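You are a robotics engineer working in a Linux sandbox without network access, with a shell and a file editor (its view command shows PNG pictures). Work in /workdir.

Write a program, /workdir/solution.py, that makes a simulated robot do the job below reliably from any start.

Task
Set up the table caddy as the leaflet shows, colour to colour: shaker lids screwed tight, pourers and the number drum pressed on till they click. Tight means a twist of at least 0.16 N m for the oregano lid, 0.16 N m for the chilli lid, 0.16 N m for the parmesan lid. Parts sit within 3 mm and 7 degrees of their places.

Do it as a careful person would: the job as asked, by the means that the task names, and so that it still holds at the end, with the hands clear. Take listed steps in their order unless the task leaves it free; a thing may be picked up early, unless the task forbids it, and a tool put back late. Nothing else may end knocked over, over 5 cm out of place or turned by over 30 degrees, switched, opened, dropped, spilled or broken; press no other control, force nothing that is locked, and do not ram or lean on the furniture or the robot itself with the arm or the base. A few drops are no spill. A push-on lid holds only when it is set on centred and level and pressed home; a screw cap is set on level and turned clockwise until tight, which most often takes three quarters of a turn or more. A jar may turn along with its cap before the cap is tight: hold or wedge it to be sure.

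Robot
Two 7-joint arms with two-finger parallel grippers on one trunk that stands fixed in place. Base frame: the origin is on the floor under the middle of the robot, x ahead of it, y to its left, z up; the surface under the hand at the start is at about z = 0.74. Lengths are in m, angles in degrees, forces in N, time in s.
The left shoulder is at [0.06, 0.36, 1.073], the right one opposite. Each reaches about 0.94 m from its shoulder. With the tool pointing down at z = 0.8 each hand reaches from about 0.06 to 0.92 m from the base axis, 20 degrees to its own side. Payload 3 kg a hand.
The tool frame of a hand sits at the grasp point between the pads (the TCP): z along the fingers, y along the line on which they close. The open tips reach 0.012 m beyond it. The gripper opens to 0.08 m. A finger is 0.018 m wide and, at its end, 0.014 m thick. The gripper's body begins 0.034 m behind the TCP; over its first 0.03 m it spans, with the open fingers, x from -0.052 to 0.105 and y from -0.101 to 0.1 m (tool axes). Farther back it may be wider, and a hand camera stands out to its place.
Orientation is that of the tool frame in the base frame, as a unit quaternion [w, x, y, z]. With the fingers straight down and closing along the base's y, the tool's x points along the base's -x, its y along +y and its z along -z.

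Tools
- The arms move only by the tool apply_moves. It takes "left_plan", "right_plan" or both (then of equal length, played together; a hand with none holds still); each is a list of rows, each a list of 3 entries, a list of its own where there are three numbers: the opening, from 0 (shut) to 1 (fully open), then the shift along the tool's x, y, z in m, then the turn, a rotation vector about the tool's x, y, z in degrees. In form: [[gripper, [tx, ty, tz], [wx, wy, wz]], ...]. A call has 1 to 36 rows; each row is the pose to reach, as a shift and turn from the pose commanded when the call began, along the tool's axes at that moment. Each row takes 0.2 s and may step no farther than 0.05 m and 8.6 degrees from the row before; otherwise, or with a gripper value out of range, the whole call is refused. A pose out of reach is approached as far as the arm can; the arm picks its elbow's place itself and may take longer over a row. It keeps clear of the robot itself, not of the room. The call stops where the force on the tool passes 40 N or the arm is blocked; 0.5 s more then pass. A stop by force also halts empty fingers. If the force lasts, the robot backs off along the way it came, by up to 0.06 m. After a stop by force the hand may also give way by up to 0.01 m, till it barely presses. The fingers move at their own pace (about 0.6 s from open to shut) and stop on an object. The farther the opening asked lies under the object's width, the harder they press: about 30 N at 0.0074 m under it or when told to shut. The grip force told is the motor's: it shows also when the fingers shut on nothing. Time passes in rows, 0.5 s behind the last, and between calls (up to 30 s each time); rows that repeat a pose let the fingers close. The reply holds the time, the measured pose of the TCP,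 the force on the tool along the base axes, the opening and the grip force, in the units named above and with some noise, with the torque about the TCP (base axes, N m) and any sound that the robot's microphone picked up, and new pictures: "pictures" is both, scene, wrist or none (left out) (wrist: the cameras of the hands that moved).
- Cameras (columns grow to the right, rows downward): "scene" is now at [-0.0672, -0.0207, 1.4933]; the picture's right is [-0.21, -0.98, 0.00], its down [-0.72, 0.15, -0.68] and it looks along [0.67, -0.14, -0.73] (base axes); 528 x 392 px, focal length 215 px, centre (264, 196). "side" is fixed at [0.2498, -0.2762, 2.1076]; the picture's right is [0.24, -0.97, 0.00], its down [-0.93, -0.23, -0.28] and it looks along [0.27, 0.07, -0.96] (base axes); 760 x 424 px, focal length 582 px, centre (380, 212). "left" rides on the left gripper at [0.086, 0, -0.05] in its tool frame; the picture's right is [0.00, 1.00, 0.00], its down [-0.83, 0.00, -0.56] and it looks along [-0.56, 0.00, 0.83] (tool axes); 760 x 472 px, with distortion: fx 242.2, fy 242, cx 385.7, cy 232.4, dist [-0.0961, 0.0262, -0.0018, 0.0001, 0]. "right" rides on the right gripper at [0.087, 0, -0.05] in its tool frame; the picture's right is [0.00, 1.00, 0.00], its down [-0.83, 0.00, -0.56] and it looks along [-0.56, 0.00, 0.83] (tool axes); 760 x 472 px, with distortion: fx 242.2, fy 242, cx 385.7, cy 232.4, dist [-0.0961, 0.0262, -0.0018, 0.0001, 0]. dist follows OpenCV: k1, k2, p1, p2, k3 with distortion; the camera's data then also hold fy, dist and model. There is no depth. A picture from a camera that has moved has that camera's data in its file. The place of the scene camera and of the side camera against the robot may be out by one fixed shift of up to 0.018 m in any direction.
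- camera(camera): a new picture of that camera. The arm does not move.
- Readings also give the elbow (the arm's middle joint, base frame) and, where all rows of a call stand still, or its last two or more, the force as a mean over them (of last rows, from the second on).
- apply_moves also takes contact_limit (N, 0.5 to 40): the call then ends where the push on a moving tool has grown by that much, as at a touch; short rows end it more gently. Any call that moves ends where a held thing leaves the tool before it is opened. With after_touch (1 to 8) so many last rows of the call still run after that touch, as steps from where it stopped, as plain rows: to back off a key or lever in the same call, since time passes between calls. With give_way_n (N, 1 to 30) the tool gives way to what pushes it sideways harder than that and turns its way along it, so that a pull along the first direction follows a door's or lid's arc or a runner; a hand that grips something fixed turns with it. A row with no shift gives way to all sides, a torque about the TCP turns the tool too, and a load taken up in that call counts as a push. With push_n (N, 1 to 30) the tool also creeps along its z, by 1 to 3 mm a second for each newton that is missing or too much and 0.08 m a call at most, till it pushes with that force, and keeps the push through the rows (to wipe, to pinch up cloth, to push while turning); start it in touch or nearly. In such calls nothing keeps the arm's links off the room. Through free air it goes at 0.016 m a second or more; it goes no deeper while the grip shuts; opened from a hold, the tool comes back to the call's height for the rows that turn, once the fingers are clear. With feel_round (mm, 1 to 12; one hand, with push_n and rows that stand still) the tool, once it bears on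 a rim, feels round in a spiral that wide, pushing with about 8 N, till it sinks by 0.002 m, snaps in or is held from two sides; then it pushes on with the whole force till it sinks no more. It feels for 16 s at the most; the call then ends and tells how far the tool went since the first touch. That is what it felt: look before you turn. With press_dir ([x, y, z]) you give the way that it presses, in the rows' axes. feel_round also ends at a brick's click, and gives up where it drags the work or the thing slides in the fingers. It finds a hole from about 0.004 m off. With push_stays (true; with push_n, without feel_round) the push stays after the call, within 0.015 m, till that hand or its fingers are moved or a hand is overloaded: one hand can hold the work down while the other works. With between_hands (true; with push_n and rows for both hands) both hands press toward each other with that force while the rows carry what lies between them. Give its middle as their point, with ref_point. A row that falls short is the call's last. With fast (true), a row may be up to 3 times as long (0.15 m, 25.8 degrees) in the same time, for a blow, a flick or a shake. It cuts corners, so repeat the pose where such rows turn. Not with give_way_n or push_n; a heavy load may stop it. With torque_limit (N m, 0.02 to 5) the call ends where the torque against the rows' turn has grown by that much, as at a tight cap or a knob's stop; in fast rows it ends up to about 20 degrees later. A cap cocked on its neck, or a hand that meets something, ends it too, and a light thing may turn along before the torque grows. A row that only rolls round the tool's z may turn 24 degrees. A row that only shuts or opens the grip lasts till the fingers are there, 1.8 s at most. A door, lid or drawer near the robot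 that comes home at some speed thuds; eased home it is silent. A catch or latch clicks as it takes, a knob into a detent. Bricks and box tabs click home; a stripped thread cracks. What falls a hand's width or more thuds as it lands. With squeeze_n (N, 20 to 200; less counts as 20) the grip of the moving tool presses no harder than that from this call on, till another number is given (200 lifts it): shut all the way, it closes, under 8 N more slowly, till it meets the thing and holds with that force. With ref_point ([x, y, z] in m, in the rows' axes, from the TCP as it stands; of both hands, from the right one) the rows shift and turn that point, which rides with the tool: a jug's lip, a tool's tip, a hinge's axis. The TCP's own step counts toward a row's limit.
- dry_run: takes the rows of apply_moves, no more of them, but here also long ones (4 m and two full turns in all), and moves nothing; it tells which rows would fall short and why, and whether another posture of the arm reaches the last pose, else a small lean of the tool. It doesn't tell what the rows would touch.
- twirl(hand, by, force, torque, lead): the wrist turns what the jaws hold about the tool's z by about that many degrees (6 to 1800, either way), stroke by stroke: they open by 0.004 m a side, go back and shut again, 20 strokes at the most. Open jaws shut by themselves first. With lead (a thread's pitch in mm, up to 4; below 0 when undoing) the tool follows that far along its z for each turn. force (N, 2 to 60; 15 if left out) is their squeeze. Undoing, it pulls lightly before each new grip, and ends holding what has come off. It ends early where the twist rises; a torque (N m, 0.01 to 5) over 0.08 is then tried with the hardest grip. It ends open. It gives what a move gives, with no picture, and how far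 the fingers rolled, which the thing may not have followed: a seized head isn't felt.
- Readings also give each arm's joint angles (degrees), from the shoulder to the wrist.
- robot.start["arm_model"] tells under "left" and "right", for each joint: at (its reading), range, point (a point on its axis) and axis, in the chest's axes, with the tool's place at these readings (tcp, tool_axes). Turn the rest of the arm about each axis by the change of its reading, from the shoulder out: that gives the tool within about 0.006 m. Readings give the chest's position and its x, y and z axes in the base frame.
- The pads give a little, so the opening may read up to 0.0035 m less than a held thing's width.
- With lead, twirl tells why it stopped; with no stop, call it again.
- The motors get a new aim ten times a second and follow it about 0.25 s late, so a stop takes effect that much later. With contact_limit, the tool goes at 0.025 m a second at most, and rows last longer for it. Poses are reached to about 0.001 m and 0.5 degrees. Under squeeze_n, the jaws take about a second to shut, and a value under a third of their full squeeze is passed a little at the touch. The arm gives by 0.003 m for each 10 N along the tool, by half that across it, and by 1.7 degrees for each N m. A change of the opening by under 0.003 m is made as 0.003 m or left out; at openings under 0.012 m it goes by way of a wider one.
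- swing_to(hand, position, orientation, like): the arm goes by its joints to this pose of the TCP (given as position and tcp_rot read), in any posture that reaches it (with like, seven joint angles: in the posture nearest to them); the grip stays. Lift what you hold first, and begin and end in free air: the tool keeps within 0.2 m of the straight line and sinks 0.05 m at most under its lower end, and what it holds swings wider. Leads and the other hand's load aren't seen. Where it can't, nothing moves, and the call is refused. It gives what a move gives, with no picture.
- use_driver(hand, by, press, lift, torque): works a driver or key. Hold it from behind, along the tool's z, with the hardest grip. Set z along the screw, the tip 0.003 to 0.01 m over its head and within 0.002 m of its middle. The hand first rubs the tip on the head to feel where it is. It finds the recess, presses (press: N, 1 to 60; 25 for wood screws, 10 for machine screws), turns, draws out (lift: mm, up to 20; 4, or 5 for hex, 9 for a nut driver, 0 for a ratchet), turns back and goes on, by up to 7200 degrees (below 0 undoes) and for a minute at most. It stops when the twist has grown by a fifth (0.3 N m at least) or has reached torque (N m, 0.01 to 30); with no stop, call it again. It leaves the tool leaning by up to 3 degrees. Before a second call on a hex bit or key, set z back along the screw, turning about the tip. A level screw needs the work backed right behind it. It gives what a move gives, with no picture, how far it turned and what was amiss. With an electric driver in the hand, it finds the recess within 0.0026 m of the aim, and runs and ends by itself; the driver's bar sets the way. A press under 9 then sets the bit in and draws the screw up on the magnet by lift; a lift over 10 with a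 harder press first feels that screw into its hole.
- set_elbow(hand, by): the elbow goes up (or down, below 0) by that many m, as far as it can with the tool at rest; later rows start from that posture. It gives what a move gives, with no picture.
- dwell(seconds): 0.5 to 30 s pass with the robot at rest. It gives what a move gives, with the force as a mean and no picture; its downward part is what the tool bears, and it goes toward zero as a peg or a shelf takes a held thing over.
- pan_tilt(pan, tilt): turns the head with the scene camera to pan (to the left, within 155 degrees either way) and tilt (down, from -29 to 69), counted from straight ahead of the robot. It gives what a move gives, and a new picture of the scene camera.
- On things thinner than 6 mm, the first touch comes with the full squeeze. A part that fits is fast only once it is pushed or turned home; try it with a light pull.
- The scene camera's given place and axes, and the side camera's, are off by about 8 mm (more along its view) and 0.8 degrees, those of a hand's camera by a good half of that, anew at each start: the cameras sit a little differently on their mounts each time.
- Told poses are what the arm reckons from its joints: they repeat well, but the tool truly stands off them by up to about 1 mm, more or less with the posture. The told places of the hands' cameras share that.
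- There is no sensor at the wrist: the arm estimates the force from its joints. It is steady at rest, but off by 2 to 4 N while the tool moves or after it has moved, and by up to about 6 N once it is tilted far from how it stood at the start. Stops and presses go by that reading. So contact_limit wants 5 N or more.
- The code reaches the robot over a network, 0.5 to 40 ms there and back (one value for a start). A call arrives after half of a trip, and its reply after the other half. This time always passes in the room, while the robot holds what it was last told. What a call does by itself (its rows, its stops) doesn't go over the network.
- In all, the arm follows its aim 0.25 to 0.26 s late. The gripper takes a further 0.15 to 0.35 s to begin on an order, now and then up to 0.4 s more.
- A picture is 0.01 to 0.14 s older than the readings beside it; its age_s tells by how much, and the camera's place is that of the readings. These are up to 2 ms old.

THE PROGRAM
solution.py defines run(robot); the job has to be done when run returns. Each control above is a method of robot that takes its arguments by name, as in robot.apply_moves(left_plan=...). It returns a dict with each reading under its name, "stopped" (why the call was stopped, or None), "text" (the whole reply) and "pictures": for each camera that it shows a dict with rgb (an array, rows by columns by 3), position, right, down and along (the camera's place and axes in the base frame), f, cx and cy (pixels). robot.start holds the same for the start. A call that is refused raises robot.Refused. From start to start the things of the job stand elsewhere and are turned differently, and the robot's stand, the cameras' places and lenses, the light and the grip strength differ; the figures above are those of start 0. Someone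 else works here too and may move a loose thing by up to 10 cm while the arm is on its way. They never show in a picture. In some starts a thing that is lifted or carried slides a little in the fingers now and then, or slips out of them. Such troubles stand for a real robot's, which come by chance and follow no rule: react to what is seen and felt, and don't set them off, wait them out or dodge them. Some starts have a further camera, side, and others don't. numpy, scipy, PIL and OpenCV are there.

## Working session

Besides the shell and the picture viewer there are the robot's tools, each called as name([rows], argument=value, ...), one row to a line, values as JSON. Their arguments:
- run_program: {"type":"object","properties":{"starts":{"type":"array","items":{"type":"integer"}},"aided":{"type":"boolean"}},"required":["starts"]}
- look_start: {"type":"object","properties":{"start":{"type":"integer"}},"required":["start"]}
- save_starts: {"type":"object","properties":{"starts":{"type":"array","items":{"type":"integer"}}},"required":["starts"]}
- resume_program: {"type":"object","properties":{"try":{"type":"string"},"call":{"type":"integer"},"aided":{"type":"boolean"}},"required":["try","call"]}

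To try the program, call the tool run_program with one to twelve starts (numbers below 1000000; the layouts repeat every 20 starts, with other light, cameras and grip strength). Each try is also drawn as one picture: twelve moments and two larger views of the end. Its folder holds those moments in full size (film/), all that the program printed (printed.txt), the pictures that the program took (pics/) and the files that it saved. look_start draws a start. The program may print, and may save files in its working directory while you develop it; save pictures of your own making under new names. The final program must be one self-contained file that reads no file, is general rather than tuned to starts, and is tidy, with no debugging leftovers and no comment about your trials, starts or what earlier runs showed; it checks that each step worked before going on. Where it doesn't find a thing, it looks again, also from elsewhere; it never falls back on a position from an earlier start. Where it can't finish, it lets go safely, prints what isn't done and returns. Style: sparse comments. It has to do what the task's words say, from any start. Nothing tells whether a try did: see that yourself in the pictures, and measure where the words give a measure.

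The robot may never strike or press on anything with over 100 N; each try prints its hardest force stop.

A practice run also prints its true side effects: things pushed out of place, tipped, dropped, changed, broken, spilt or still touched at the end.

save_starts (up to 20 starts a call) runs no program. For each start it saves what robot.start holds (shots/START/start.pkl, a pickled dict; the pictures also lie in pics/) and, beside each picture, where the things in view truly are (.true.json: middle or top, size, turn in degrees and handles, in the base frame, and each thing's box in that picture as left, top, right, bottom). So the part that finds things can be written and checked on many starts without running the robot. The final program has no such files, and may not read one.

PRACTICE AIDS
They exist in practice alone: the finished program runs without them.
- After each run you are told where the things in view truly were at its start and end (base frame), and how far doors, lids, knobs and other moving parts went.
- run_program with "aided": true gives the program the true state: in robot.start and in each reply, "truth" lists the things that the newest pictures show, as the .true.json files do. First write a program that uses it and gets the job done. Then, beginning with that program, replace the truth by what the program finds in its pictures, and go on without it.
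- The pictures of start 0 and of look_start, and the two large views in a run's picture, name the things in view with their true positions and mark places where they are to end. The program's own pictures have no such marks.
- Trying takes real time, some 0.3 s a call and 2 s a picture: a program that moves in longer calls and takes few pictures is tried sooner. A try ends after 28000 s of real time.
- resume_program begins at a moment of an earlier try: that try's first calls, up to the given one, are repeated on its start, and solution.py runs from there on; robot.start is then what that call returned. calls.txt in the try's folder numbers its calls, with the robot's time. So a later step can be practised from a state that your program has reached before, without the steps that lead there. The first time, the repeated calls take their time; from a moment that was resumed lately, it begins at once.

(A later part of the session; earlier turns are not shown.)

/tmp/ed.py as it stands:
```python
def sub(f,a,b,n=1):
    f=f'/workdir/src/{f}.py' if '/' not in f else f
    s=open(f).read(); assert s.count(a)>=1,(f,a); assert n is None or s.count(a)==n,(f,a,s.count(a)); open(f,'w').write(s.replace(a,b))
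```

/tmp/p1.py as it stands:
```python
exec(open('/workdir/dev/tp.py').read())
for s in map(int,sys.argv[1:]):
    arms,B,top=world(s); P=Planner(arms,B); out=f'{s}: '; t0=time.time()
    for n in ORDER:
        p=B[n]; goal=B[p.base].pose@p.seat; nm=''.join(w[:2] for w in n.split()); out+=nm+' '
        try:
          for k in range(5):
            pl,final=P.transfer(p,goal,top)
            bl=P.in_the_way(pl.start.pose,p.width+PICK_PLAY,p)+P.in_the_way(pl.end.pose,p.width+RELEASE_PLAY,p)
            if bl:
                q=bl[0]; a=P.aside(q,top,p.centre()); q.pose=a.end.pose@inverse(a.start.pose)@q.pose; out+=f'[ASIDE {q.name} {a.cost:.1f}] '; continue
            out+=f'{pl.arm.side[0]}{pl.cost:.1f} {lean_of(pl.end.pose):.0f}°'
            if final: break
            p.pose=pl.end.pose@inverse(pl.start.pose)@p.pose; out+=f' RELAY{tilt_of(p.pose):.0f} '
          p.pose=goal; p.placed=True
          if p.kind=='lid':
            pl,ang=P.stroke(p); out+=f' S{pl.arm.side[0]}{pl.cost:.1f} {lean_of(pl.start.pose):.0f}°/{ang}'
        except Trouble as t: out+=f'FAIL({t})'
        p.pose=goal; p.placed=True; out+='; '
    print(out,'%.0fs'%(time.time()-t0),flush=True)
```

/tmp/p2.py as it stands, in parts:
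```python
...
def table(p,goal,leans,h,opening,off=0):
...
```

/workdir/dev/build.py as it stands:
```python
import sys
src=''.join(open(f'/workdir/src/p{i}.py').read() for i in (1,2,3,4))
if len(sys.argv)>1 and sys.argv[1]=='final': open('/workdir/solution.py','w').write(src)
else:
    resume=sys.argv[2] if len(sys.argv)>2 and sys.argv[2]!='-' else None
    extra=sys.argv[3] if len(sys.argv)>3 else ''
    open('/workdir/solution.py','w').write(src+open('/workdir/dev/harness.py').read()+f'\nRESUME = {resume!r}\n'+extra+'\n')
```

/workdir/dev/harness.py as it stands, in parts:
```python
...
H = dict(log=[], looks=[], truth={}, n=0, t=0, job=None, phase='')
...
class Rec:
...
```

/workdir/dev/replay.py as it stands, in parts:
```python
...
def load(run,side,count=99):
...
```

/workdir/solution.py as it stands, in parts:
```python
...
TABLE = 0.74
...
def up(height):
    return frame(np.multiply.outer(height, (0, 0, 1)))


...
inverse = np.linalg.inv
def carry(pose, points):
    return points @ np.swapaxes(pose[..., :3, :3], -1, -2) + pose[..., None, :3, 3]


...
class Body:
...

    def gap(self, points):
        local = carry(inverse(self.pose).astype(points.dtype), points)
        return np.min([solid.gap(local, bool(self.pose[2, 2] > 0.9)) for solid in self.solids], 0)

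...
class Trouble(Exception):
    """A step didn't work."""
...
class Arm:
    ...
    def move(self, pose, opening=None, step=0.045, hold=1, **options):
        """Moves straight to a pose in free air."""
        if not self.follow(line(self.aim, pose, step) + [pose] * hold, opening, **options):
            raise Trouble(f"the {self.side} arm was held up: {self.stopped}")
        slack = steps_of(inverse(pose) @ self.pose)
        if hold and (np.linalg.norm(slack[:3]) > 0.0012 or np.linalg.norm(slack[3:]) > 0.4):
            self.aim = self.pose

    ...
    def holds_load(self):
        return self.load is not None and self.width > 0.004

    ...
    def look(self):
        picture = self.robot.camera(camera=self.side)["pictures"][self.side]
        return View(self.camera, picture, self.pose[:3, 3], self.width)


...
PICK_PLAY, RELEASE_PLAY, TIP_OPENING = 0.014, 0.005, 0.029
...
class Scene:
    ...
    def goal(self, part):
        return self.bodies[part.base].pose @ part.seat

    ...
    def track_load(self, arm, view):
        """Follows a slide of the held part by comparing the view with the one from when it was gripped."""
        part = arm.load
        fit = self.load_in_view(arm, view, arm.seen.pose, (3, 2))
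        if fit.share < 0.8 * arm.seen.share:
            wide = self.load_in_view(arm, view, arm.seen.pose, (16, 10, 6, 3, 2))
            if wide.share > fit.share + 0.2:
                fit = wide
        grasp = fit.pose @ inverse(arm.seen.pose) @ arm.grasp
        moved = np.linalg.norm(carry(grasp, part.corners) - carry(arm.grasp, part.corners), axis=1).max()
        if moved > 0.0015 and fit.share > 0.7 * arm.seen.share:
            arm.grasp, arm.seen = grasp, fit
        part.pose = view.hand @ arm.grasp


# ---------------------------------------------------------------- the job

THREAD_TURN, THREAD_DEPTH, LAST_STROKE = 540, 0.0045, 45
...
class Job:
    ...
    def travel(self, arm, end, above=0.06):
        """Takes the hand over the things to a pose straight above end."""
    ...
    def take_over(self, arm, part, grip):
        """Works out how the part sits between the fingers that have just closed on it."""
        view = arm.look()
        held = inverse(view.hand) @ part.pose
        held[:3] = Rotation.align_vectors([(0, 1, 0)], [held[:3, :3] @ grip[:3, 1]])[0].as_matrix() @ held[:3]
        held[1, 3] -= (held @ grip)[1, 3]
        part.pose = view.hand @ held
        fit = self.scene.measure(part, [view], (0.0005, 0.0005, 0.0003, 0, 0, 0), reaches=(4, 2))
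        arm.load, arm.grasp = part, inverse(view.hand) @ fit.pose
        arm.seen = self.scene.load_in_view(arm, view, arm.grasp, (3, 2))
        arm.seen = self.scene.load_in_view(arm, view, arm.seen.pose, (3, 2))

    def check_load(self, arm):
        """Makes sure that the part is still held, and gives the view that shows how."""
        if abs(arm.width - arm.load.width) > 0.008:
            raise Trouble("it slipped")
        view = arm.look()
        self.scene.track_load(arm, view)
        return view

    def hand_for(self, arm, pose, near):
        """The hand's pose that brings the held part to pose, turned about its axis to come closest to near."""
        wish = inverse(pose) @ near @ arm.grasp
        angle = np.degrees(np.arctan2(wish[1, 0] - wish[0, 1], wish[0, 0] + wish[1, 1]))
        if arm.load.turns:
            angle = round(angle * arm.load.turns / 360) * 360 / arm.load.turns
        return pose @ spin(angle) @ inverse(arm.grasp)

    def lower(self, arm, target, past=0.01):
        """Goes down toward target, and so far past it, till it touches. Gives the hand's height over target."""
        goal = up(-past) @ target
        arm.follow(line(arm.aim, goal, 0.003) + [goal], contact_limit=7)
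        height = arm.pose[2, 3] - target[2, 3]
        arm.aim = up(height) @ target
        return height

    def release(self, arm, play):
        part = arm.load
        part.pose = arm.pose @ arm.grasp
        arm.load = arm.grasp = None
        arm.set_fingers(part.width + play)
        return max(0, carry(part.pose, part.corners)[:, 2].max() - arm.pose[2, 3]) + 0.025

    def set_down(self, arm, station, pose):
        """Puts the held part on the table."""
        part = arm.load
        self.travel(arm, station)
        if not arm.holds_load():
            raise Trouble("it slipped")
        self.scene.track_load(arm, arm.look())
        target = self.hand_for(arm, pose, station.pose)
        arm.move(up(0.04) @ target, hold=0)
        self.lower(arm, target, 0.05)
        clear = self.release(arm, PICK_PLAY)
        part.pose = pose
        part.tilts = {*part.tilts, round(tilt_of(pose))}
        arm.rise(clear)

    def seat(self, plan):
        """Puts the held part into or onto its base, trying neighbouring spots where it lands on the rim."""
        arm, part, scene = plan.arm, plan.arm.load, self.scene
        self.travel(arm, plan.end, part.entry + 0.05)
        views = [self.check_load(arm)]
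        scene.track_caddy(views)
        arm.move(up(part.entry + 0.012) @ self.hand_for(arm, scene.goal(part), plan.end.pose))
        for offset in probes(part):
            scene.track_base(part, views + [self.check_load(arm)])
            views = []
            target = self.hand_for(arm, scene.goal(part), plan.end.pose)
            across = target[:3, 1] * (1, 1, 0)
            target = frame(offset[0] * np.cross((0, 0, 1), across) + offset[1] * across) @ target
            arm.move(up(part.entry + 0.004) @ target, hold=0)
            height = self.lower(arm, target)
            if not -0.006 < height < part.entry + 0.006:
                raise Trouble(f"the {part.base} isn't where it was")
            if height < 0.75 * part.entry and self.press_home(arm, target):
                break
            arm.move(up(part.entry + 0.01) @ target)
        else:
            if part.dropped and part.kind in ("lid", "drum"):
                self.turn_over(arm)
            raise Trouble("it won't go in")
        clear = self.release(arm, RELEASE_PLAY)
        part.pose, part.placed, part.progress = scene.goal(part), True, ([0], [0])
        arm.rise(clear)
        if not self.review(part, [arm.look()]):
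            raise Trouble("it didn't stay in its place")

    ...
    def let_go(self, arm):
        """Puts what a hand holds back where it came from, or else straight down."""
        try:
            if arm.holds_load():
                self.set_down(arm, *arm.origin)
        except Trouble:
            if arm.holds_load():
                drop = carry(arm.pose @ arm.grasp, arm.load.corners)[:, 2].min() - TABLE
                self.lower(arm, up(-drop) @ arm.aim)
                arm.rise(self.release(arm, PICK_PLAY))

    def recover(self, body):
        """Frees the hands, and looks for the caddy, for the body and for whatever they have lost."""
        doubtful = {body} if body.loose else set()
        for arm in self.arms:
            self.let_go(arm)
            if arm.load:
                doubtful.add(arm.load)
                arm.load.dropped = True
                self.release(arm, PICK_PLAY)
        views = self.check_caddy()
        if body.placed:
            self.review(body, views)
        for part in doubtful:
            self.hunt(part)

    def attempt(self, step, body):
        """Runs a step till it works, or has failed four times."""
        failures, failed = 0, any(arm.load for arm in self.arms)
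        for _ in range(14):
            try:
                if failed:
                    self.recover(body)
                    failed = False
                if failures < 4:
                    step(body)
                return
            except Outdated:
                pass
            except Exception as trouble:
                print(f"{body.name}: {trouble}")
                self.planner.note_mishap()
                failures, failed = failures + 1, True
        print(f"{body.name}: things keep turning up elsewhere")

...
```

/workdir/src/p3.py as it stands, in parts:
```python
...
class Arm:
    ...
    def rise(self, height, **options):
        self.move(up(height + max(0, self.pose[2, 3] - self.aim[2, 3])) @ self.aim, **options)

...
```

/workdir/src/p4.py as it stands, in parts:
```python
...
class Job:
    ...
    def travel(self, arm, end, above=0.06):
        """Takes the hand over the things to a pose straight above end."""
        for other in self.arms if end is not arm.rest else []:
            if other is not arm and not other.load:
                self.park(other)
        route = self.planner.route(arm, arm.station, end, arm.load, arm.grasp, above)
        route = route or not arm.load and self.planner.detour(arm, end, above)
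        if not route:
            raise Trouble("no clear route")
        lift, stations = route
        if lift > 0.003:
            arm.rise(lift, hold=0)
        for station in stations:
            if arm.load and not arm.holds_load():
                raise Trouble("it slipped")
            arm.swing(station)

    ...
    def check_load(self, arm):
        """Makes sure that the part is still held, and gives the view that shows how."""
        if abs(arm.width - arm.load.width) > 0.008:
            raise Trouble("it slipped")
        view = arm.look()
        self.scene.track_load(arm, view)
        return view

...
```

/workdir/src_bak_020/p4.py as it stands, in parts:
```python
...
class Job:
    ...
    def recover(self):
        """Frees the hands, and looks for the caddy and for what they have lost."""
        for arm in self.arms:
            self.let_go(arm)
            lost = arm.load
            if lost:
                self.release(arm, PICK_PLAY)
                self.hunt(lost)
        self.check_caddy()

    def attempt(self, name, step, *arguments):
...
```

```bash
cd /workdir; cat > /tmp/e2.py <<'E'
exec(open('/tmp/ed.py').read())
sub('p4','''        """Follows a slide of the held part by comparing the view with the one from when it was gripped."""
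''','''        """Follows a slide of the held part by comparing the view with the one from when it was gripped.

        False if a part with a plain outline has slid too far to be followed.
        """
''')
sub('p4','''        part.pose = view.hand @ arm.grasp


''','''        part.pose = view.hand @ arm.grasp
        return fit.share > 0.55 * arm.seen.share or part.kind not in ("bundle", "cruet", "shaker")


''')
sub('p4','''        if abs(arm.width - arm.load.width) > 0.008:
            raise Trouble("it slipped")
        view = arm.look()
        self.scene.track_load(arm, view)
        return view
''','''        view = arm.look()
        if abs(arm.width - arm.load.width) > 0.008 or not self.scene.track_load(arm, view):
            raise Trouble("it slipped")
        return view
''')
sub('p4','''        self.travel(arm, station)
        if not arm.holds_load():
''','''        self.travel(arm, station, 0.08)
        if not arm.holds_load():
''')
sub('p4','''        arm.move(up(0.04) @ target, hold=0)
        self.lower(arm, target, 0.05)
''','''        arm.move(up(0.08) @ target, hold=0)
        self.lower(arm, target, 0.05)
''')
sub('p4','''        arm.move(up(part.entry + 0.012) @ self.hand_for(arm, scene.goal(part), plan.end.pose))
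''','''        over = up(part.entry) @ self.hand_for(arm, scene.goal(part), plan.end.pose)
        arm.move(up(0.05) @ over, hold=0)
        arm.move(up(0.012) @ over, step=0.005, contact_limit=12)
''')
sub('p4','''            if arm.load:
                doubtful.add(arm.load)
                arm.load.dropped = True
                self.release(arm, PICK_PLAY)
''','''            lost = arm.load
            if lost:
                self.release(arm, PICK_PLAY)
                lost.pose, lost.dropped = up(-lost.altitude()) @ lost.pose, True
                doubtful.add(lost)
''')
sub('p4','''                drop = carry(arm.pose @ arm.grasp, arm.load.corners)[:, 2].min() - TABLE
                self.lower(arm, up(-drop) @ arm.aim)
''','''                arm.load.pose = arm.pose @ arm.grasp
                self.lower(arm, up(-arm.load.altitude()) @ arm.aim)
''')
sub('p1','''    def gap(self, points):
        local = carry(inverse(self.pose)''','''    def altitude(self):
        """How far it is over the table."""
        return carry(self.pose, self.corners)[:, 2].min() - TABLE

    def gap(self, points):
        local = carry(inverse(self.pose)''')
sub('p4','''things keep turning up elsewhere''','''given up''')
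E
python3 /tmp/e2.py; python3 dev/build.py dev; python3 -c "import ast;ast.parse(open('solution.py').read())"; cat dev/sum.py; sed -n 150,220p dev/harness.py
```

```text
import sys,glob,re
for f in sorted(x for p in sys.argv[1:] for x in glob.glob(f'/workdir/runs/{p}*/dev.txt')):
    print('##',f.split('/')[-2]); cur=''; seen={}; probes={}; conf=[]
    for l in open(f):
        l=l.rstrip()
        if '=====' in l: cur=l.split('===== ')[1]
        if 'lower h=' in l: probes[cur]=probes.get(cur,0)+1
        m=re.search(r'confirm (.*) True (\d\.\d+)/(\d\.\d+) moved (\d+)',l)
        if m and int(m[4])<6:
            if float(m[2])<.45: conf.append(m[1]+' '+m[2])
            continue
        if re.search(r'TRACEBACK|TURN OVER|DETOUR|UNSEEN|PRINT|RECOVER|HUNT|hunted|confirm.*(False|moved \d\d|moved [6-9])|REFUSED|aside|drawn|cpu|heard: (?!snap)|left the tool|passed its limit|blocked|short',l) and 'is set up' not in l: k=l.split('] ',1)[-1]; seen[k]=seen.get(k,0)+1; seen[k]<2 and len(seen)<30 and print('  ',l[:170])
    print('   probes',{k:v for k,v in probes.items() if v>1},'low',conf)
    Scene.confirm = confirm
    old = Job.__init__
    def init(self, robot):
        H['job'] = self
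        if not RESUME: old(self, robot)
        else:
            self.__dict__.update(restore(RESUME, robot).__dict__)
            self.survey = self.make_room = lambda *a: None; self.robot = robot
    Job.__init__ = init


real_run = run


def run(robot):
    instrument(); t0 = time.process_time()
    if RESUME: H['n'] = int(RESUME.split('_')[-1][:-4])
    try: real_run(Rec(robot))
    except Exception: traceback.print_exc(file=__import__('sys').stdout)
    finally:
        say('cpu', round(time.process_time() - t0))
        pickle.dump(dict(log=H['log'], looks=H['looks']), open('log.pkl', 'wb'))
```

```bash
cd /workdir; ls runs/034_start135/ | head -30; python3 dev/build.py dev /workdir/runs/034_start135/state_121.pkl "ORDER = ORDER[:ORDER.index('napkin bundle') + 1]"; grep -n "^ORDER" -A3 src/p1.py
```

```text
calls.txt
dev.txt
film
film.png
log.pkl
pics
printed.txt
solution.py
state_121.pkl
state_139.pkl
state_34.pkl
state_54.pkl
state_76.pkl
state_98.pkl
28:ORDER = ["oil cruet", "vinegar cruet", "oil pourer", "vinegar pourer", "napkin bundle", "number post", "number drum",
29-         "chilli shaker", "parmesan shaker", "oregano shaker", "chilli lid", "parmesan lid", "oregano lid",
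30-         "toothpick dispenser"]
31-COLOURS = {"oil": "yellow", "vinegar": "purple", "oregano": "green", "chilli": "red", "parmesan": "blue"}
```

resume_program(try="034_start135", call=121, aided=true)

```text
start 135: the program ran to its end; ended at 268 s after 80 calls; force stops 0; side effects: none; picture: runs/035_start135/film.png
truly, at the start (base frame, m): table caddy middle [0.586, -0.061, 0.753], turned -78.0 degrees; oil cruet middle [0.749, 0.012, 0.805], turned -143.0 degrees; vinegar cruet middle [0.447, -0.261, 0.805], turned 70.0 degrees; oregano shaker middle [0.795, 0.129, 0.778], turned 7.0 degrees; chilli shaker middle [0.646, 0.267, 0.778], turned 81.0 degrees; parmesan shaker middle [0.759, 0.23, 0.778], turned -45.0 degrees; toothpick dispenser middle [0.396, -0.069, 0.776], turned -91.0 degrees; napkin bundle middle [0.712, -0.471, 0.782], turned 32.0 degrees; number post middle [0.44, -0.008, 0.75], turned 91.0 degrees; oil pourer middle [0.543, 0.12, 0.755], turned 1.0 degrees; vinegar pourer middle [0.774, -0.161, 0.755], turned 145.0 degrees; oregano lid middle [0.564, -0.298, 0.748], turned -145.0 degrees; chilli lid middle [0.421, -0.18, 0.748], turned -39.0 degrees; parmesan lid middle [0.515, -0.39, 0.748], turned -22.0 degrees; number drum middle [0.389, -0.015, 0.76], turned -91.0 degrees
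truly, at the end (base frame, m): table caddy middle [0.586, -0.06, 0.753], turned -78.0 degrees; oil cruet middle [0.612, 0.046, 0.813], turned -131.0 degrees; vinegar cruet middle [0.653, -0.146, 0.813], turned 91.0 degrees; oregano shaker middle [0.795, 0.129, 0.778], turned 7.0 degrees; chilli shaker middle [0.646, 0.267, 0.778], turned 81.0 degrees; parmesan shaker middle [0.759, 0.23, 0.778], turned -45.0 degrees; toothpick dispenser middle [0.396, -0.069, 0.776], turned -91.0 degrees; napkin bundle middle [0.784, -0.189, 0.755], turned 58.0 degrees; number post middle [0.44, -0.008, 0.75], turned 91.0 degrees; oil pourer middle [0.612, 0.046, 0.891], turned 63.0 degrees; vinegar pourer middle [0.653, -0.146, 0.891], turned -60.0 degrees; oregano lid middle [0.564, -0.298, 0.748], turned -145.0 degrees; chilli lid middle [0.421, -0.18, 0.748], turned -39.0 degrees; parmesan lid middle [0.515, -0.39, 0.748], turned -22.0 degrees; number drum middle [0.389, -0.015, 0.76], turned -91.0 degrees
napkin bundle: it slipped
napkin bundle: no way to take it to its place
napkin bundle: no way to take it to its place
napkin bundle: no way to take it to its place
napkin bundle: no way to take it to its place
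napkin bundle: no way to take it to its place
napkin bundle: no way to take it to its place
napkin bundle: no way to take it to its place
Not done: napkin bundle
```

```bash
cd /workdir; python3 dev/sum.py 035; python3 dev/lg.py 035_start135 133 142 napkin | cut -c1-200; cat dev/x_slips.py; python3 dev/x_slips.py 2>&1 | tail -60 | cut -c1-200
```

```text
## 035_start135
   [135 180s] PRINT napkin bundle: it slipped
   [135 180s] RECOVER
   [136 181s]    > swing_to heard: thud | stopped (right hand): the held thing left the tool; the commanded pose is now the measured one
   [139 186s] HUNT napkin bundle
   [143 190s]  hunted [ 8.7 -5.1  0. ] tilt 90.0/90
   [143 190s] PRINT napkin bundle: no way to take it to its place
   [149 197s]  hunted [ 8.8 -4.7  0. ] tilt 90.0/90
   [155 205s]  hunted [0.6 0.3 0. ] tilt 90.0/90
   [161 211s]  hunted [ 8.5 -4.8  0. ] tilt 90.0/90
   [175 233s]  hunted [ 8.6 -4.9  0. ] tilt 90.0/90
   [181 240s]  hunted [ 8.6 -4.8  0. ] tilt 90.0/90
   [187 248s]  hunted [ 8.4 -5.1  0. ] tilt 90.0/90
   [193 255s]  hunted [ 8.7 -4.9  0. ] tilt 90.0/90
   [201 268s] PRINT Not done: napkin bundle
   [201 268s] cpu 6
   probes {} low []
133 apply_moves right 5 rows last 0.00 [ 0.1    0.    -0.173] [-0.  0.  0.] {} -> [ 0.691 -0.482  1.015] lean -30 head 32 w 0.0281 F [-1.6, 1.3, 0.0] q [ -4.  36.  -2.  74. -16.  94. -36.] 
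        napkin bundle [0.692, -0.481, 0.951] yaw 32.0 tilt 33
134 swing_to right  -> [ 0.645 -0.073  1.016] lean -30 head 102 w 0.0274 F [-0.7, -0.6, -0.2] q [ 36.  28.  -2.  89. -28.  77. -59.] 
        napkin bundle [0.644, -0.072, 0.951] yaw 102.0 tilt 33
135 camera right 
        napkin bundle [0.644, -0.072, 0.951] yaw 102.0 tilt 33
136 swing_to right  -> [ 0.705 -0.266  1.021] lean -30 head 71 w 0.0 F [9.2, -23.4, 4.2] q [ 19.  31.  -4.  83. -24.  84. -49.] stopped (right hand): the held thing lef
        napkin bundle [0.784, -0.189, 0.755] yaw 58.0 tilt 90
137 apply_moves right 1 rows last 0.55 [0. 0. 0.] [ 0. -0. -0.] {} -> [ 0.705 -0.272  1.022] lean -29 head 71 w 0.0439 F [-0.7, -0.3, 0.2] q [ 18.  31.  -4.  82. -22.  84. -51.] 
        napkin bundle [0.784, -0.189, 0.755] yaw 58.0 tilt 90
138 swing_to right  -> [ 0.596 -0.049  1.045] lean -30 head 60 w 0.0439 F [0.9, 2.8, 1.3] q [ 32.  33.   3.  74. -14. 101. -24.] 
        napkin bundle [0.784, -0.189, 0.755] yaw 58.0 tilt 90
139 camera right 
        napkin bundle [0.784, -0.189, 0.755] yaw 58.0 tilt 90
140 swing_to right  -> [ 0.634 -0.314  0.96 ] lean 0 head 30 w 0.0439 F [-1.4, 1.2, 0.4] q [  6.  12.  -1. 120.   0.  48. -26.] 
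        napkin bundle [0.784, -0.189, 0.755] yaw 58.0 tilt 90
141 camera right 
        napkin bundle [0.784, -0.189, 0.755] yaw 58.0 tilt 90
142 swing_to right  -> [ 0.635 -0.317  0.96 ] lean -0 head 60 w 0.0439 F [2.2, 1.4, -0.7] q [  3.  12.   2. 120.  -0.  48. -56.] 
        napkin bundle [0.784, -0.189, 0.755] yaw 58.0 tilt 90
exec(open('/workdir/dev/lg.py').read().split("if len(sys.argv)>3")[0])
import re
for f in sorted(glob.glob('/workdir/runs/0[123]*/dev.txt')):
    run=f.split('/')[-2]
    for l in open(f):
        m=re.match(r'\[(\d+) .*PRINT ([^:]*): (.*(left the tool|slipped))',l)
        if not m: continue
        n=int(m[1]); log=[e for e in L(run)['log'] if n-3<=e[0]<=n+22]
        e=[e for e in log if e[0]==n][0]; h=e[2].get('hand') or e[2].get('camera') or ('left' if 'left_plan' in e[2] else 'right')
        T=[t for x in log if x[0]>=n for t in x[3].get('truth',[]) if t['name']==m[2]]
        print(run,m[2],e[1],f"z {e[3][h+'_position'][2]:.2f} w {e[3][h+'_gripper_width']:.3f}",np.round(e[3][h+'_position'][:2],2),'->',T and (T[-1]['centre'],T[-1]['tilt']))
020_start23 number drum apply_moves z 0.92 w 0.000 [0.66 0.19] -> ([0.7, -0.001, 0.899], 0)
021_start30 toothpick dispenser swing_to z 0.97 w 0.000 [ 0.66 -0.13] -> ([0.674, -0.2, 0.756], 90)
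023_start30 oil cruet apply_moves z 0.97 w 0.000 [0.8  0.42] -> ([0.736, 0.114, 0.842], 0)
026_start44 vinegar cruet apply_moves z 0.97 w 0.000 [ 0.46 -0.4 ] -> ([0.463, -0.399, 0.805], 0)
026_start44 vinegar cruet apply_moves z 1.00 w 0.000 [ 0.46 -0.4 ] -> ([0.536, 0.091, 0.843], 0)
026_start48 vinegar cruet apply_moves z 1.03 w 0.000 [0.69 0.02] -> ([0.703, 0.02, 0.974], 0)
026_start56 chilli shaker apply_moves z 0.96 w 0.003 [0.66 0.19] -> ([0.531, 0.019, 0.932], 90)
026_start56 chilli lid swing_to z 0.92 w 0.004 [ 0.69 -0.21] -> ([0.702, -0.107, 0.844], 180)
026_start56 toothpick dispenser apply_moves z 0.93 w 0.000 [ 0.78 -0.33] -> []
027_start56 toothpick dispenser apply_moves z 0.94 w 0.000 [ 0.78 -0.33] -> ([0.49, 0.06, 0.776], 0)
028_start45 number post swing_to z 0.92 w 0.000 [ 0.48 -0.08] -> ([0.39, 0.121, 0.98], 0)
028_start52 vinegar cruet apply_moves z 0.98 w 0.000 [ 0.71 -0.07] -> ([0.599, -0.048, 0.843], 0)
031_start102 oil cruet apply_moves z 0.97 w 0.000 [0.79 0.07] -> ([0.589, -0.144, 0.975], 0)
031_start110 number drum apply_moves z 0.94 w 0.000 [0.5  0.34] -> ([0.669, 0.033, 0.922], 179)
031_start114 vinegar cruet apply_moves z 0.98 w 0.000 [ 0.41 -0.35] -> ([0.604, -0.25, 0.843], 0)
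033_start126 chilli shaker swing_to z 1.01 w 0.036 [ 0.53 -0.07] -> ([0.477, 0.233, 0.778], 0)
033_start129 number drum apply_moves z 0.91 w 0.000 [0.53 0.34] -> ([0.675, 0.037, 0.922], 0)
033_start129 oregano shaker apply_moves z 0.85 w 0.036 [0.77 0.09] -> ([0.469, -0.055, 0.778], 0)
033_start131 table caddy apply_moves z 0.89 w 0.000 [0.52 0.16] -> ([0.701, 0.047, 0.753], 0)
033_start131 vinegar cruet apply_moves z 0.97 w 0.000 [ 0.71 -0.28] -> ([0.641, 0.156, 0.975], 0)
Traceback (most recent call last):
  File "/workdir/dev/x_slips.py", line 11, in <module>
    print(run,m[2],e[1],f"z {e[3][h+'_position'][2]:.2f} w {e[3][h+'_gripper_width']:.3f}",np.round(e[3][h+'_position'][:2],2),'->',T and (T[-1]['centre'],T[-1]['tilt']))
                             ~~~~^^^^^^^^^^^^^^^
KeyError: 'right_position'
```

```bash
cd /workdir; cat > /tmp/e3.py <<'E'
exec(open('/tmp/ed.py').read())
sub('p4','''            arm.rise(lift, hold=0)
        for station in stations:
''','''            arm.rise(lift, hold=0)
        if arm.load and end is not arm.origin[0]:
            self.check_load(arm)
        for station in stations:
''')
E
python3 /tmp/e3.py; python3 dev/build.py dev /workdir/runs/034_start135/state_121.pkl "ORDER = ORDER[:ORDER.index('napkin bundle') + 1]"
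```

```text
(no output)
```

resume_program(try="034_start135", call=121, aided=true)

```text
start 135: the program ran to its end; ended at 199 s after 32 calls; force stops 0; side effects: none; picture: runs/036_start135/film.png
truly, at the start (base frame, m): table caddy middle [0.586, -0.061, 0.753], turned -78.0 degrees; oil cruet middle [0.749, 0.012, 0.805], turned -143.0 degrees; vinegar cruet middle [0.447, -0.261, 0.805], turned 70.0 degrees; oregano shaker middle [0.795, 0.129, 0.778], turned 7.0 degrees; chilli shaker middle [0.646, 0.267, 0.778], turned 81.0 degrees; parmesan shaker middle [0.759, 0.23, 0.778], turned -45.0 degrees; toothpick dispenser middle [0.396, -0.069, 0.776], turned -91.0 degrees; napkin bundle middle [0.712, -0.471, 0.782], turned 32.0 degrees; number post middle [0.44, -0.008, 0.75], turned 91.0 degrees; oil pourer middle [0.543, 0.12, 0.755], turned 1.0 degrees; vinegar pourer middle [0.774, -0.161, 0.755], turned 145.0 degrees; oregano lid middle [0.564, -0.298, 0.748], turned -145.0 degrees; chilli lid middle [0.421, -0.18, 0.748], turned -39.0 degrees; parmesan lid middle [0.515, -0.39, 0.748], turned -22.0 degrees; number drum middle [0.389, -0.015, 0.76], turned -91.0 degrees
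truly, at the end (base frame, m): table caddy middle [0.586, -0.06, 0.753], turned -78.0 degrees; oil cruet middle [0.612, 0.046, 0.813], turned -131.0 degrees; vinegar cruet middle [0.654, -0.146, 0.813], turned 92.0 degrees; oregano shaker middle [0.795, 0.129, 0.778], turned 7.0 degrees; chilli shaker middle [0.646, 0.267, 0.778], turned 81.0 degrees; parmesan shaker middle [0.759, 0.23, 0.778], turned -45.0 degrees; toothpick dispenser middle [0.396, -0.069, 0.776], turned -91.0 degrees; napkin bundle middle [0.64, -0.049, 0.79], turned 102.0 degrees; number post middle [0.44, -0.008, 0.75], turned 91.0 degrees; oil pourer middle [0.612, 0.046, 0.891], turned 63.0 degrees; vinegar pourer middle [0.654, -0.146, 0.891], turned -58.0 degrees; oregano lid middle [0.564, -0.298, 0.748], turned -145.0 degrees; chilli lid middle [0.421, -0.18, 0.748], turned -39.0 degrees; parmesan lid middle [0.515, -0.39, 0.748], turned -22.0 degrees; number drum middle [0.389, -0.015, 0.76], turned -91.0 degrees
The caddy is set up.
```

```bash
cd /workdir; cut -c1-170 runs/036_start135/dev.txt | head -40; python3 dev/lg.py 036_start135 130 140 napkin | cut -c1-170
```

```text
[121 0s] ===== napkin bundle
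[121 0s]  pick napkin bundle right cost 5.3 lean -30>-30 head 32>102
[125 169s]    confirm napkin bundle True 0.68/0.68 moved 2 [-0.1  1.5  0.5] tilt 0.0/0
[128 171s]    confirm napkin bundle True 0.74/0.74 moved 1 [-0.4  1.9  0.5] tilt 0.0/0
[131 176s]   closed w=0.0281 [-0.2  0.6 -0.5] tilt 0.0/0
[132 176s]   grasp [ 0.1  0.2 -0.5] tilt 0.1/0 seen 0.64/114 [-0.8 -0.2  0.6  0.   0.8 -0. ]
[134 178s]    load 0.57/113 [ 0.  -0.   0.1 -0.  -0.   0. ] [0.8 0.4 0.1] tilt 0.1/0
[136 180s]    load 0.54/114 [-0.1 -0.   0.3 -0.  -0.1 -0. ] [-0.1  1.2  0.2] tilt 0.4/1
[136 180s]    caddy 1.00/281 moved [ 0.2  0.7 -0. ] [-0.6  0.3 -0.3] tilt 0.0/0
[139 183s]    load 0.55/114 [-0.2 -0.1  0.2 -0.   0.1  0. ] [-0.2  1.5  0.4] tilt 0.2/0
[139 183s]    caddy 0.91/551 moved [-0.5  0.   0.3] [-1.1  0.3 -0.1] tilt 0.0/0
[141 186s]   lower h=0.4 stop dev [ 0.1 -0.4] F [0.1 1.9 3. ] true off x 0.5 y 0.9 z 0.791 tilt 0
[153 199s] PRINT The caddy is set up.
[153 199s] cpu 1
130 apply_moves right 1 rows last 0.00 [0. 0. 0.] [ 0. -0.  0.] {} -> [ 0.692 -0.482  0.816] lean -30 head 32 w 0.0281 F [-2.1, -1.0, 3.7] q [ -4.  50.  -2.  80. -17.  75
        napkin bundle [0.712, -0.471, 0.783] yaw 32.0 tilt 0
131 apply_moves right 2 rows last 0.00 [0. 0. 0.] [ 0. -0.  0.] {} -> [ 0.692 -0.482  0.816] lean -30 head 32 w 0.0281 F [-1.8, -1.0, 3.8] q [ -4.  50.  -2.  80. -17.  75
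        napkin bundle [0.712, -0.47, 0.783] yaw 32.0 tilt 0
132 camera right 
        napkin bundle [0.712, -0.47, 0.783] yaw 32.0 tilt 0
133 apply_moves right 5 rows last 0.00 [ 0.1    0.    -0.174] [ 0. -0.  0.] {} -> [ 0.692 -0.482  1.015] lean -30 head 32 w 0.0281 F [-1.7, -0.5, 0.8] q [ -3.  36.  -2.  
        napkin bundle [0.711, -0.47, 0.982] yaw 32.0 tilt 0
134 camera right 
        napkin bundle [0.711, -0.47, 0.982] yaw 32.0 tilt 0
135 swing_to right  -> [ 0.644 -0.071  1.015] lean -30 head 102 w 0.0281 F [1.6, -0.8, -0.7] q [ 36.  28.  -2.  89. -28.  77. -59.] 
        napkin bundle [0.64, -0.049, 0.982] yaw 102.0 tilt 1
136 camera right 
        napkin bundle [0.64, -0.049, 0.982] yaw 102.0 tilt 1
137 apply_moves right 3 rows last 0.00 [-0.063 -0.     0.108] [-0.  -0.3  0.1] {} -> [ 0.645 -0.07   0.892] lean -30 head 103 w 0.0281 F [0.1, -0.8, 1.0] q [ 35.  36.  -2
        napkin bundle [0.641, -0.048, 0.859] yaw 103.0 tilt 1
138 apply_moves right 9 rows last 0.00 [-0.019  0.     0.033] [-0. -0.  0.] {'contact_limit': 12} -> [ 0.645 -0.071  0.853] lean -30 head 102 w 0.0281 F [-2.0, -1.0, 2.9]
        napkin bundle [0.64, -0.048, 0.82] yaw 102.0 tilt 0
139 camera right 
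        napkin bundle [0.64, -0.049, 0.82] yaw 102.0 tilt 0
140 apply_moves right 1 rows last 0.00 [-0.004  0.     0.007] [-0. -0.  0.] {} -> [ 0.645 -0.071  0.845] lean -30 head 102 w 0.0281 F [-1.2, -0.1, 2.5] q [ 35.  41.  -2. 
        napkin bundle [0.64, -0.048, 0.812] yaw 102.0 tilt 0
```

```bash
cd /workdir; cat >> dev/harness.py <<'E'


def playback(run_name, last):
    """Answers the calls up to last from an earlier run's log."""
    import glob, json
    from PIL import Image
    data = pickle.load(open(f'/workdir/runs/{run_name}/log.pkl', 'rb'))
    log = {e[0]: e for e in data['log']}; looks = [k['n'] for k in data['looks']]
    files = sorted((x for x in glob.glob(f'/workdir/runs/{run_name}/pics/*.png') if '/000_' not in x), key=lambda x: int(x.split('/')[-1].split('_')[0]))
    old = Rec.__getattr__
    def get(s, n):
        real = old(s, n)
        def f(**kw):
            if H['n'] >= last: return real(**kw)
            H['n'] += 1; k, name, _, r = log[H['n']]; assert name == n, (k, name, n)
            r = dict(r)
            for t in r.get('truth', []): H['truth'][t['name']] = dict(t, n=H['n'])
            if n == 'camera':
                f_ = files[looks.index(k) - len(looks)]
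                pic = json.load(open(f_[:-3] + 'json')); pic['rgb'] = np.array(Image.open(f_).convert('RGB')); r['pictures'] = {kw['camera']: pic}
            return r
        return f
    Rec.__getattr__ = get
E
python3 dev/build.py dev /workdir/runs/034_start135/state_121.pkl "ORDER = ORDER[:ORDER.index('napkin bundle') + 1]; playback('034_start135', 133)"
```

```text
(no output)
```

resume_program(try="034_start135", call=133, aided=true)

```text
start 135: the program ran to its end; ended at 200 s after 20 calls; force stops 0; side effects: none; picture: runs/037_start135/film.png
truly, at the start (base frame, m): table caddy middle [0.586, -0.061, 0.753], turned -78.0 degrees; oil cruet middle [0.749, 0.012, 0.805], turned -143.0 degrees; vinegar cruet middle [0.447, -0.261, 0.805], turned 70.0 degrees; oregano shaker middle [0.795, 0.129, 0.778], turned 7.0 degrees; chilli shaker middle [0.646, 0.267, 0.778], turned 81.0 degrees; parmesan shaker middle [0.759, 0.23, 0.778], turned -45.0 degrees; toothpick dispenser middle [0.396, -0.069, 0.776], turned -91.0 degrees; napkin bundle middle [0.712, -0.471, 0.782], turned 32.0 degrees; number post middle [0.44, -0.008, 0.75], turned 91.0 degrees; oil pourer middle [0.543, 0.12, 0.755], turned 1.0 degrees; vinegar pourer middle [0.774, -0.161, 0.755], turned 145.0 degrees; oregano lid middle [0.564, -0.298, 0.748], turned -145.0 degrees; chilli lid middle [0.421, -0.18, 0.748], turned -39.0 degrees; parmesan lid middle [0.515, -0.39, 0.748], turned -22.0 degrees; number drum middle [0.389, -0.015, 0.76], turned -91.0 degrees
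truly, at the end (base frame, m): table caddy middle [0.586, -0.06, 0.753], turned -78.0 degrees; oil cruet middle [0.612, 0.046, 0.813], turned -131.0 degrees; vinegar cruet middle [0.654, -0.146, 0.813], turned 92.0 degrees; oregano shaker middle [0.795, 0.129, 0.778], turned 7.0 degrees; chilli shaker middle [0.646, 0.267, 0.778], turned 81.0 degrees; parmesan shaker middle [0.759, 0.23, 0.778], turned -45.0 degrees; toothpick dispenser middle [0.396, -0.069, 0.776], turned -91.0 degrees; napkin bundle middle [0.64, -0.048, 0.79], turned 102.0 degrees; number post middle [0.44, -0.008, 0.75], turned 91.0 degrees; oil pourer middle [0.612, 0.046, 0.891], turned 63.0 degrees; vinegar pourer middle [0.654, -0.146, 0.891], turned -58.0 degrees; oregano lid middle [0.564, -0.298, 0.748], turned -145.0 degrees; chilli lid middle [0.421, -0.18, 0.748], turned -39.0 degrees; parmesan lid middle [0.515, -0.39, 0.748], turned -22.0 degrees; number drum middle [0.389, -0.015, 0.76], turned -91.0 degrees
The caddy is set up.
```

```bash
cd /workdir; cut -c1-170 runs/037_start135/dev.txt | head -40; python3 dev/lg.py 037_start135 130 140 napkin | cut -c1-170; sed -n 128,140p runs/037_start135/calls.txt | cut -c1-200
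```

```text
[121 0s] ===== napkin bundle
[121 0s]  pick napkin bundle right cost 5.3 lean -30>-30 head 32>102
[125 0s]    confirm napkin bundle True 0.67/0.67 moved 2 [-0.3  1.7  0.5] tilt 0.0/0
[128 0s]    confirm napkin bundle True 0.76/0.76 moved 0 [-0.5  1.9  0.5] tilt 0.0/0
[131 0s]   closed w=0.0281 [-0.3  0.7 -0.5] tilt 0.0/0
[132 0s]   grasp [-0.1  0.5 -0.5] tilt 0.1/0 seen 0.65/113 [-0.8 -0.2  0.6  0.   0.8 -0. ]
[134 0s]    load 0.57/113 [-0.4 -0.1  0.1  0.  -0.1 -0. ] [0.6 0.3 1.3] tilt 0.0/0
[136 180s]    load 0.54/114 [-0.6 -0.1  0.2  0.  -0.1  0. ] [-0.6  0.2  1. ] tilt 0.3/1
[136 180s]    caddy 1.00/277 moved [-0.  1.  0.] [-0.9  0.5 -0.3] tilt 0.0/0
[139 184s]    load 0.59/113 [-0.4 -0.1  0.1  0.  -0.1 -0. ] [-0.4  0.1  1.1] tilt 0.1/0
[139 184s]    caddy 0.91/546 moved [-0.2 -0.1  0.2] [-1.1  0.5 -0.1] tilt 0.0/0
[141 187s]   lower h=1.1 stop dev [0.6 0.4] F [0.2 1.4 2.3] true off x -0.3 y -0.3 z 0.79 tilt 0
[153 200s] PRINT The caddy is set up.
[153 200s] cpu 1
134 camera right 
        napkin bundle [0.711, -0.47, 0.982] yaw 32.0 tilt 0
135 swing_to right  -> [ 0.645 -0.072  1.015] lean -30 head 102 w 0.0281 F [0.0, -1.0, -0.1] q [ 36.  27.  -3.  89. -27.  76. -59.] 
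        napkin bundle [0.641, -0.049, 0.982] yaw 102.0 tilt 1
136 camera right 
        napkin bundle [0.641, -0.049, 0.982] yaw 102.0 tilt 1
137 apply_moves right 3 rows last 0.00 [-0.063  0.     0.107] [-0.  -0.2  0.1] {} -> [ 0.644 -0.071  0.89 ] lean -30 head 102 w 0.0281 F [0.0, 0.0, -0.7] q [ 35.  36.  -3
        napkin bundle [0.64, -0.048, 0.857] yaw 102.0 tilt 0
138 apply_moves right 9 rows last 0.00 [-0.019 -0.     0.033] [-0.  0.  0.] {'contact_limit': 12} -> [ 0.644 -0.071  0.852] lean -30 head 102 w 0.0281 F [-1.7, -0.7, 3.3]
        napkin bundle [0.64, -0.048, 0.819] yaw 102.0 tilt 0
139 camera right 
        napkin bundle [0.64, -0.048, 0.819] yaw 102.0 tilt 0
140 apply_moves right 1 rows last 0.00 [-0.004  0.     0.007] [-0.  0.  0.] {} -> [ 0.644 -0.071  0.844] lean -30 head 102 w 0.0281 F [-1.2, 0.1, 2.3] q [ 35.  41.  -3.  
        napkin bundle [0.64, -0.048, 0.811] yaw 102.0 tilt 0
128 171.3 s camera
129 173.4 s apply_moves
130 175.1 s apply_moves
131 176.0 s apply_moves
132 176.0 s camera
133 177.5 s apply_moves
134 178.0 s camera
135 179.9 s swing_to
136 179.9 s camera
137 181.2 s apply_moves
138 183.5 s apply_moves
139 183.5 s camera
140 184.3 s apply_moves
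```

```bash
cd /workdir; python3 dev/build.py dev - "
_tl = Scene.track_load; _once = []
def _f(s, arm, view):
    ok = _tl(s, arm, view)
    if not ok: say('LOADLOST', arm.load.name)
    if arm.load.kind == 'bundle' and not _once:
        _once.append(1); return False
    return ok
Scene.track_load = _f"; sed -i 's/TRACEBACK|TURN OVER/TRACEBACK|LOADLOST|TURN OVER/' dev/sum.py
```

```text
(no output)
```

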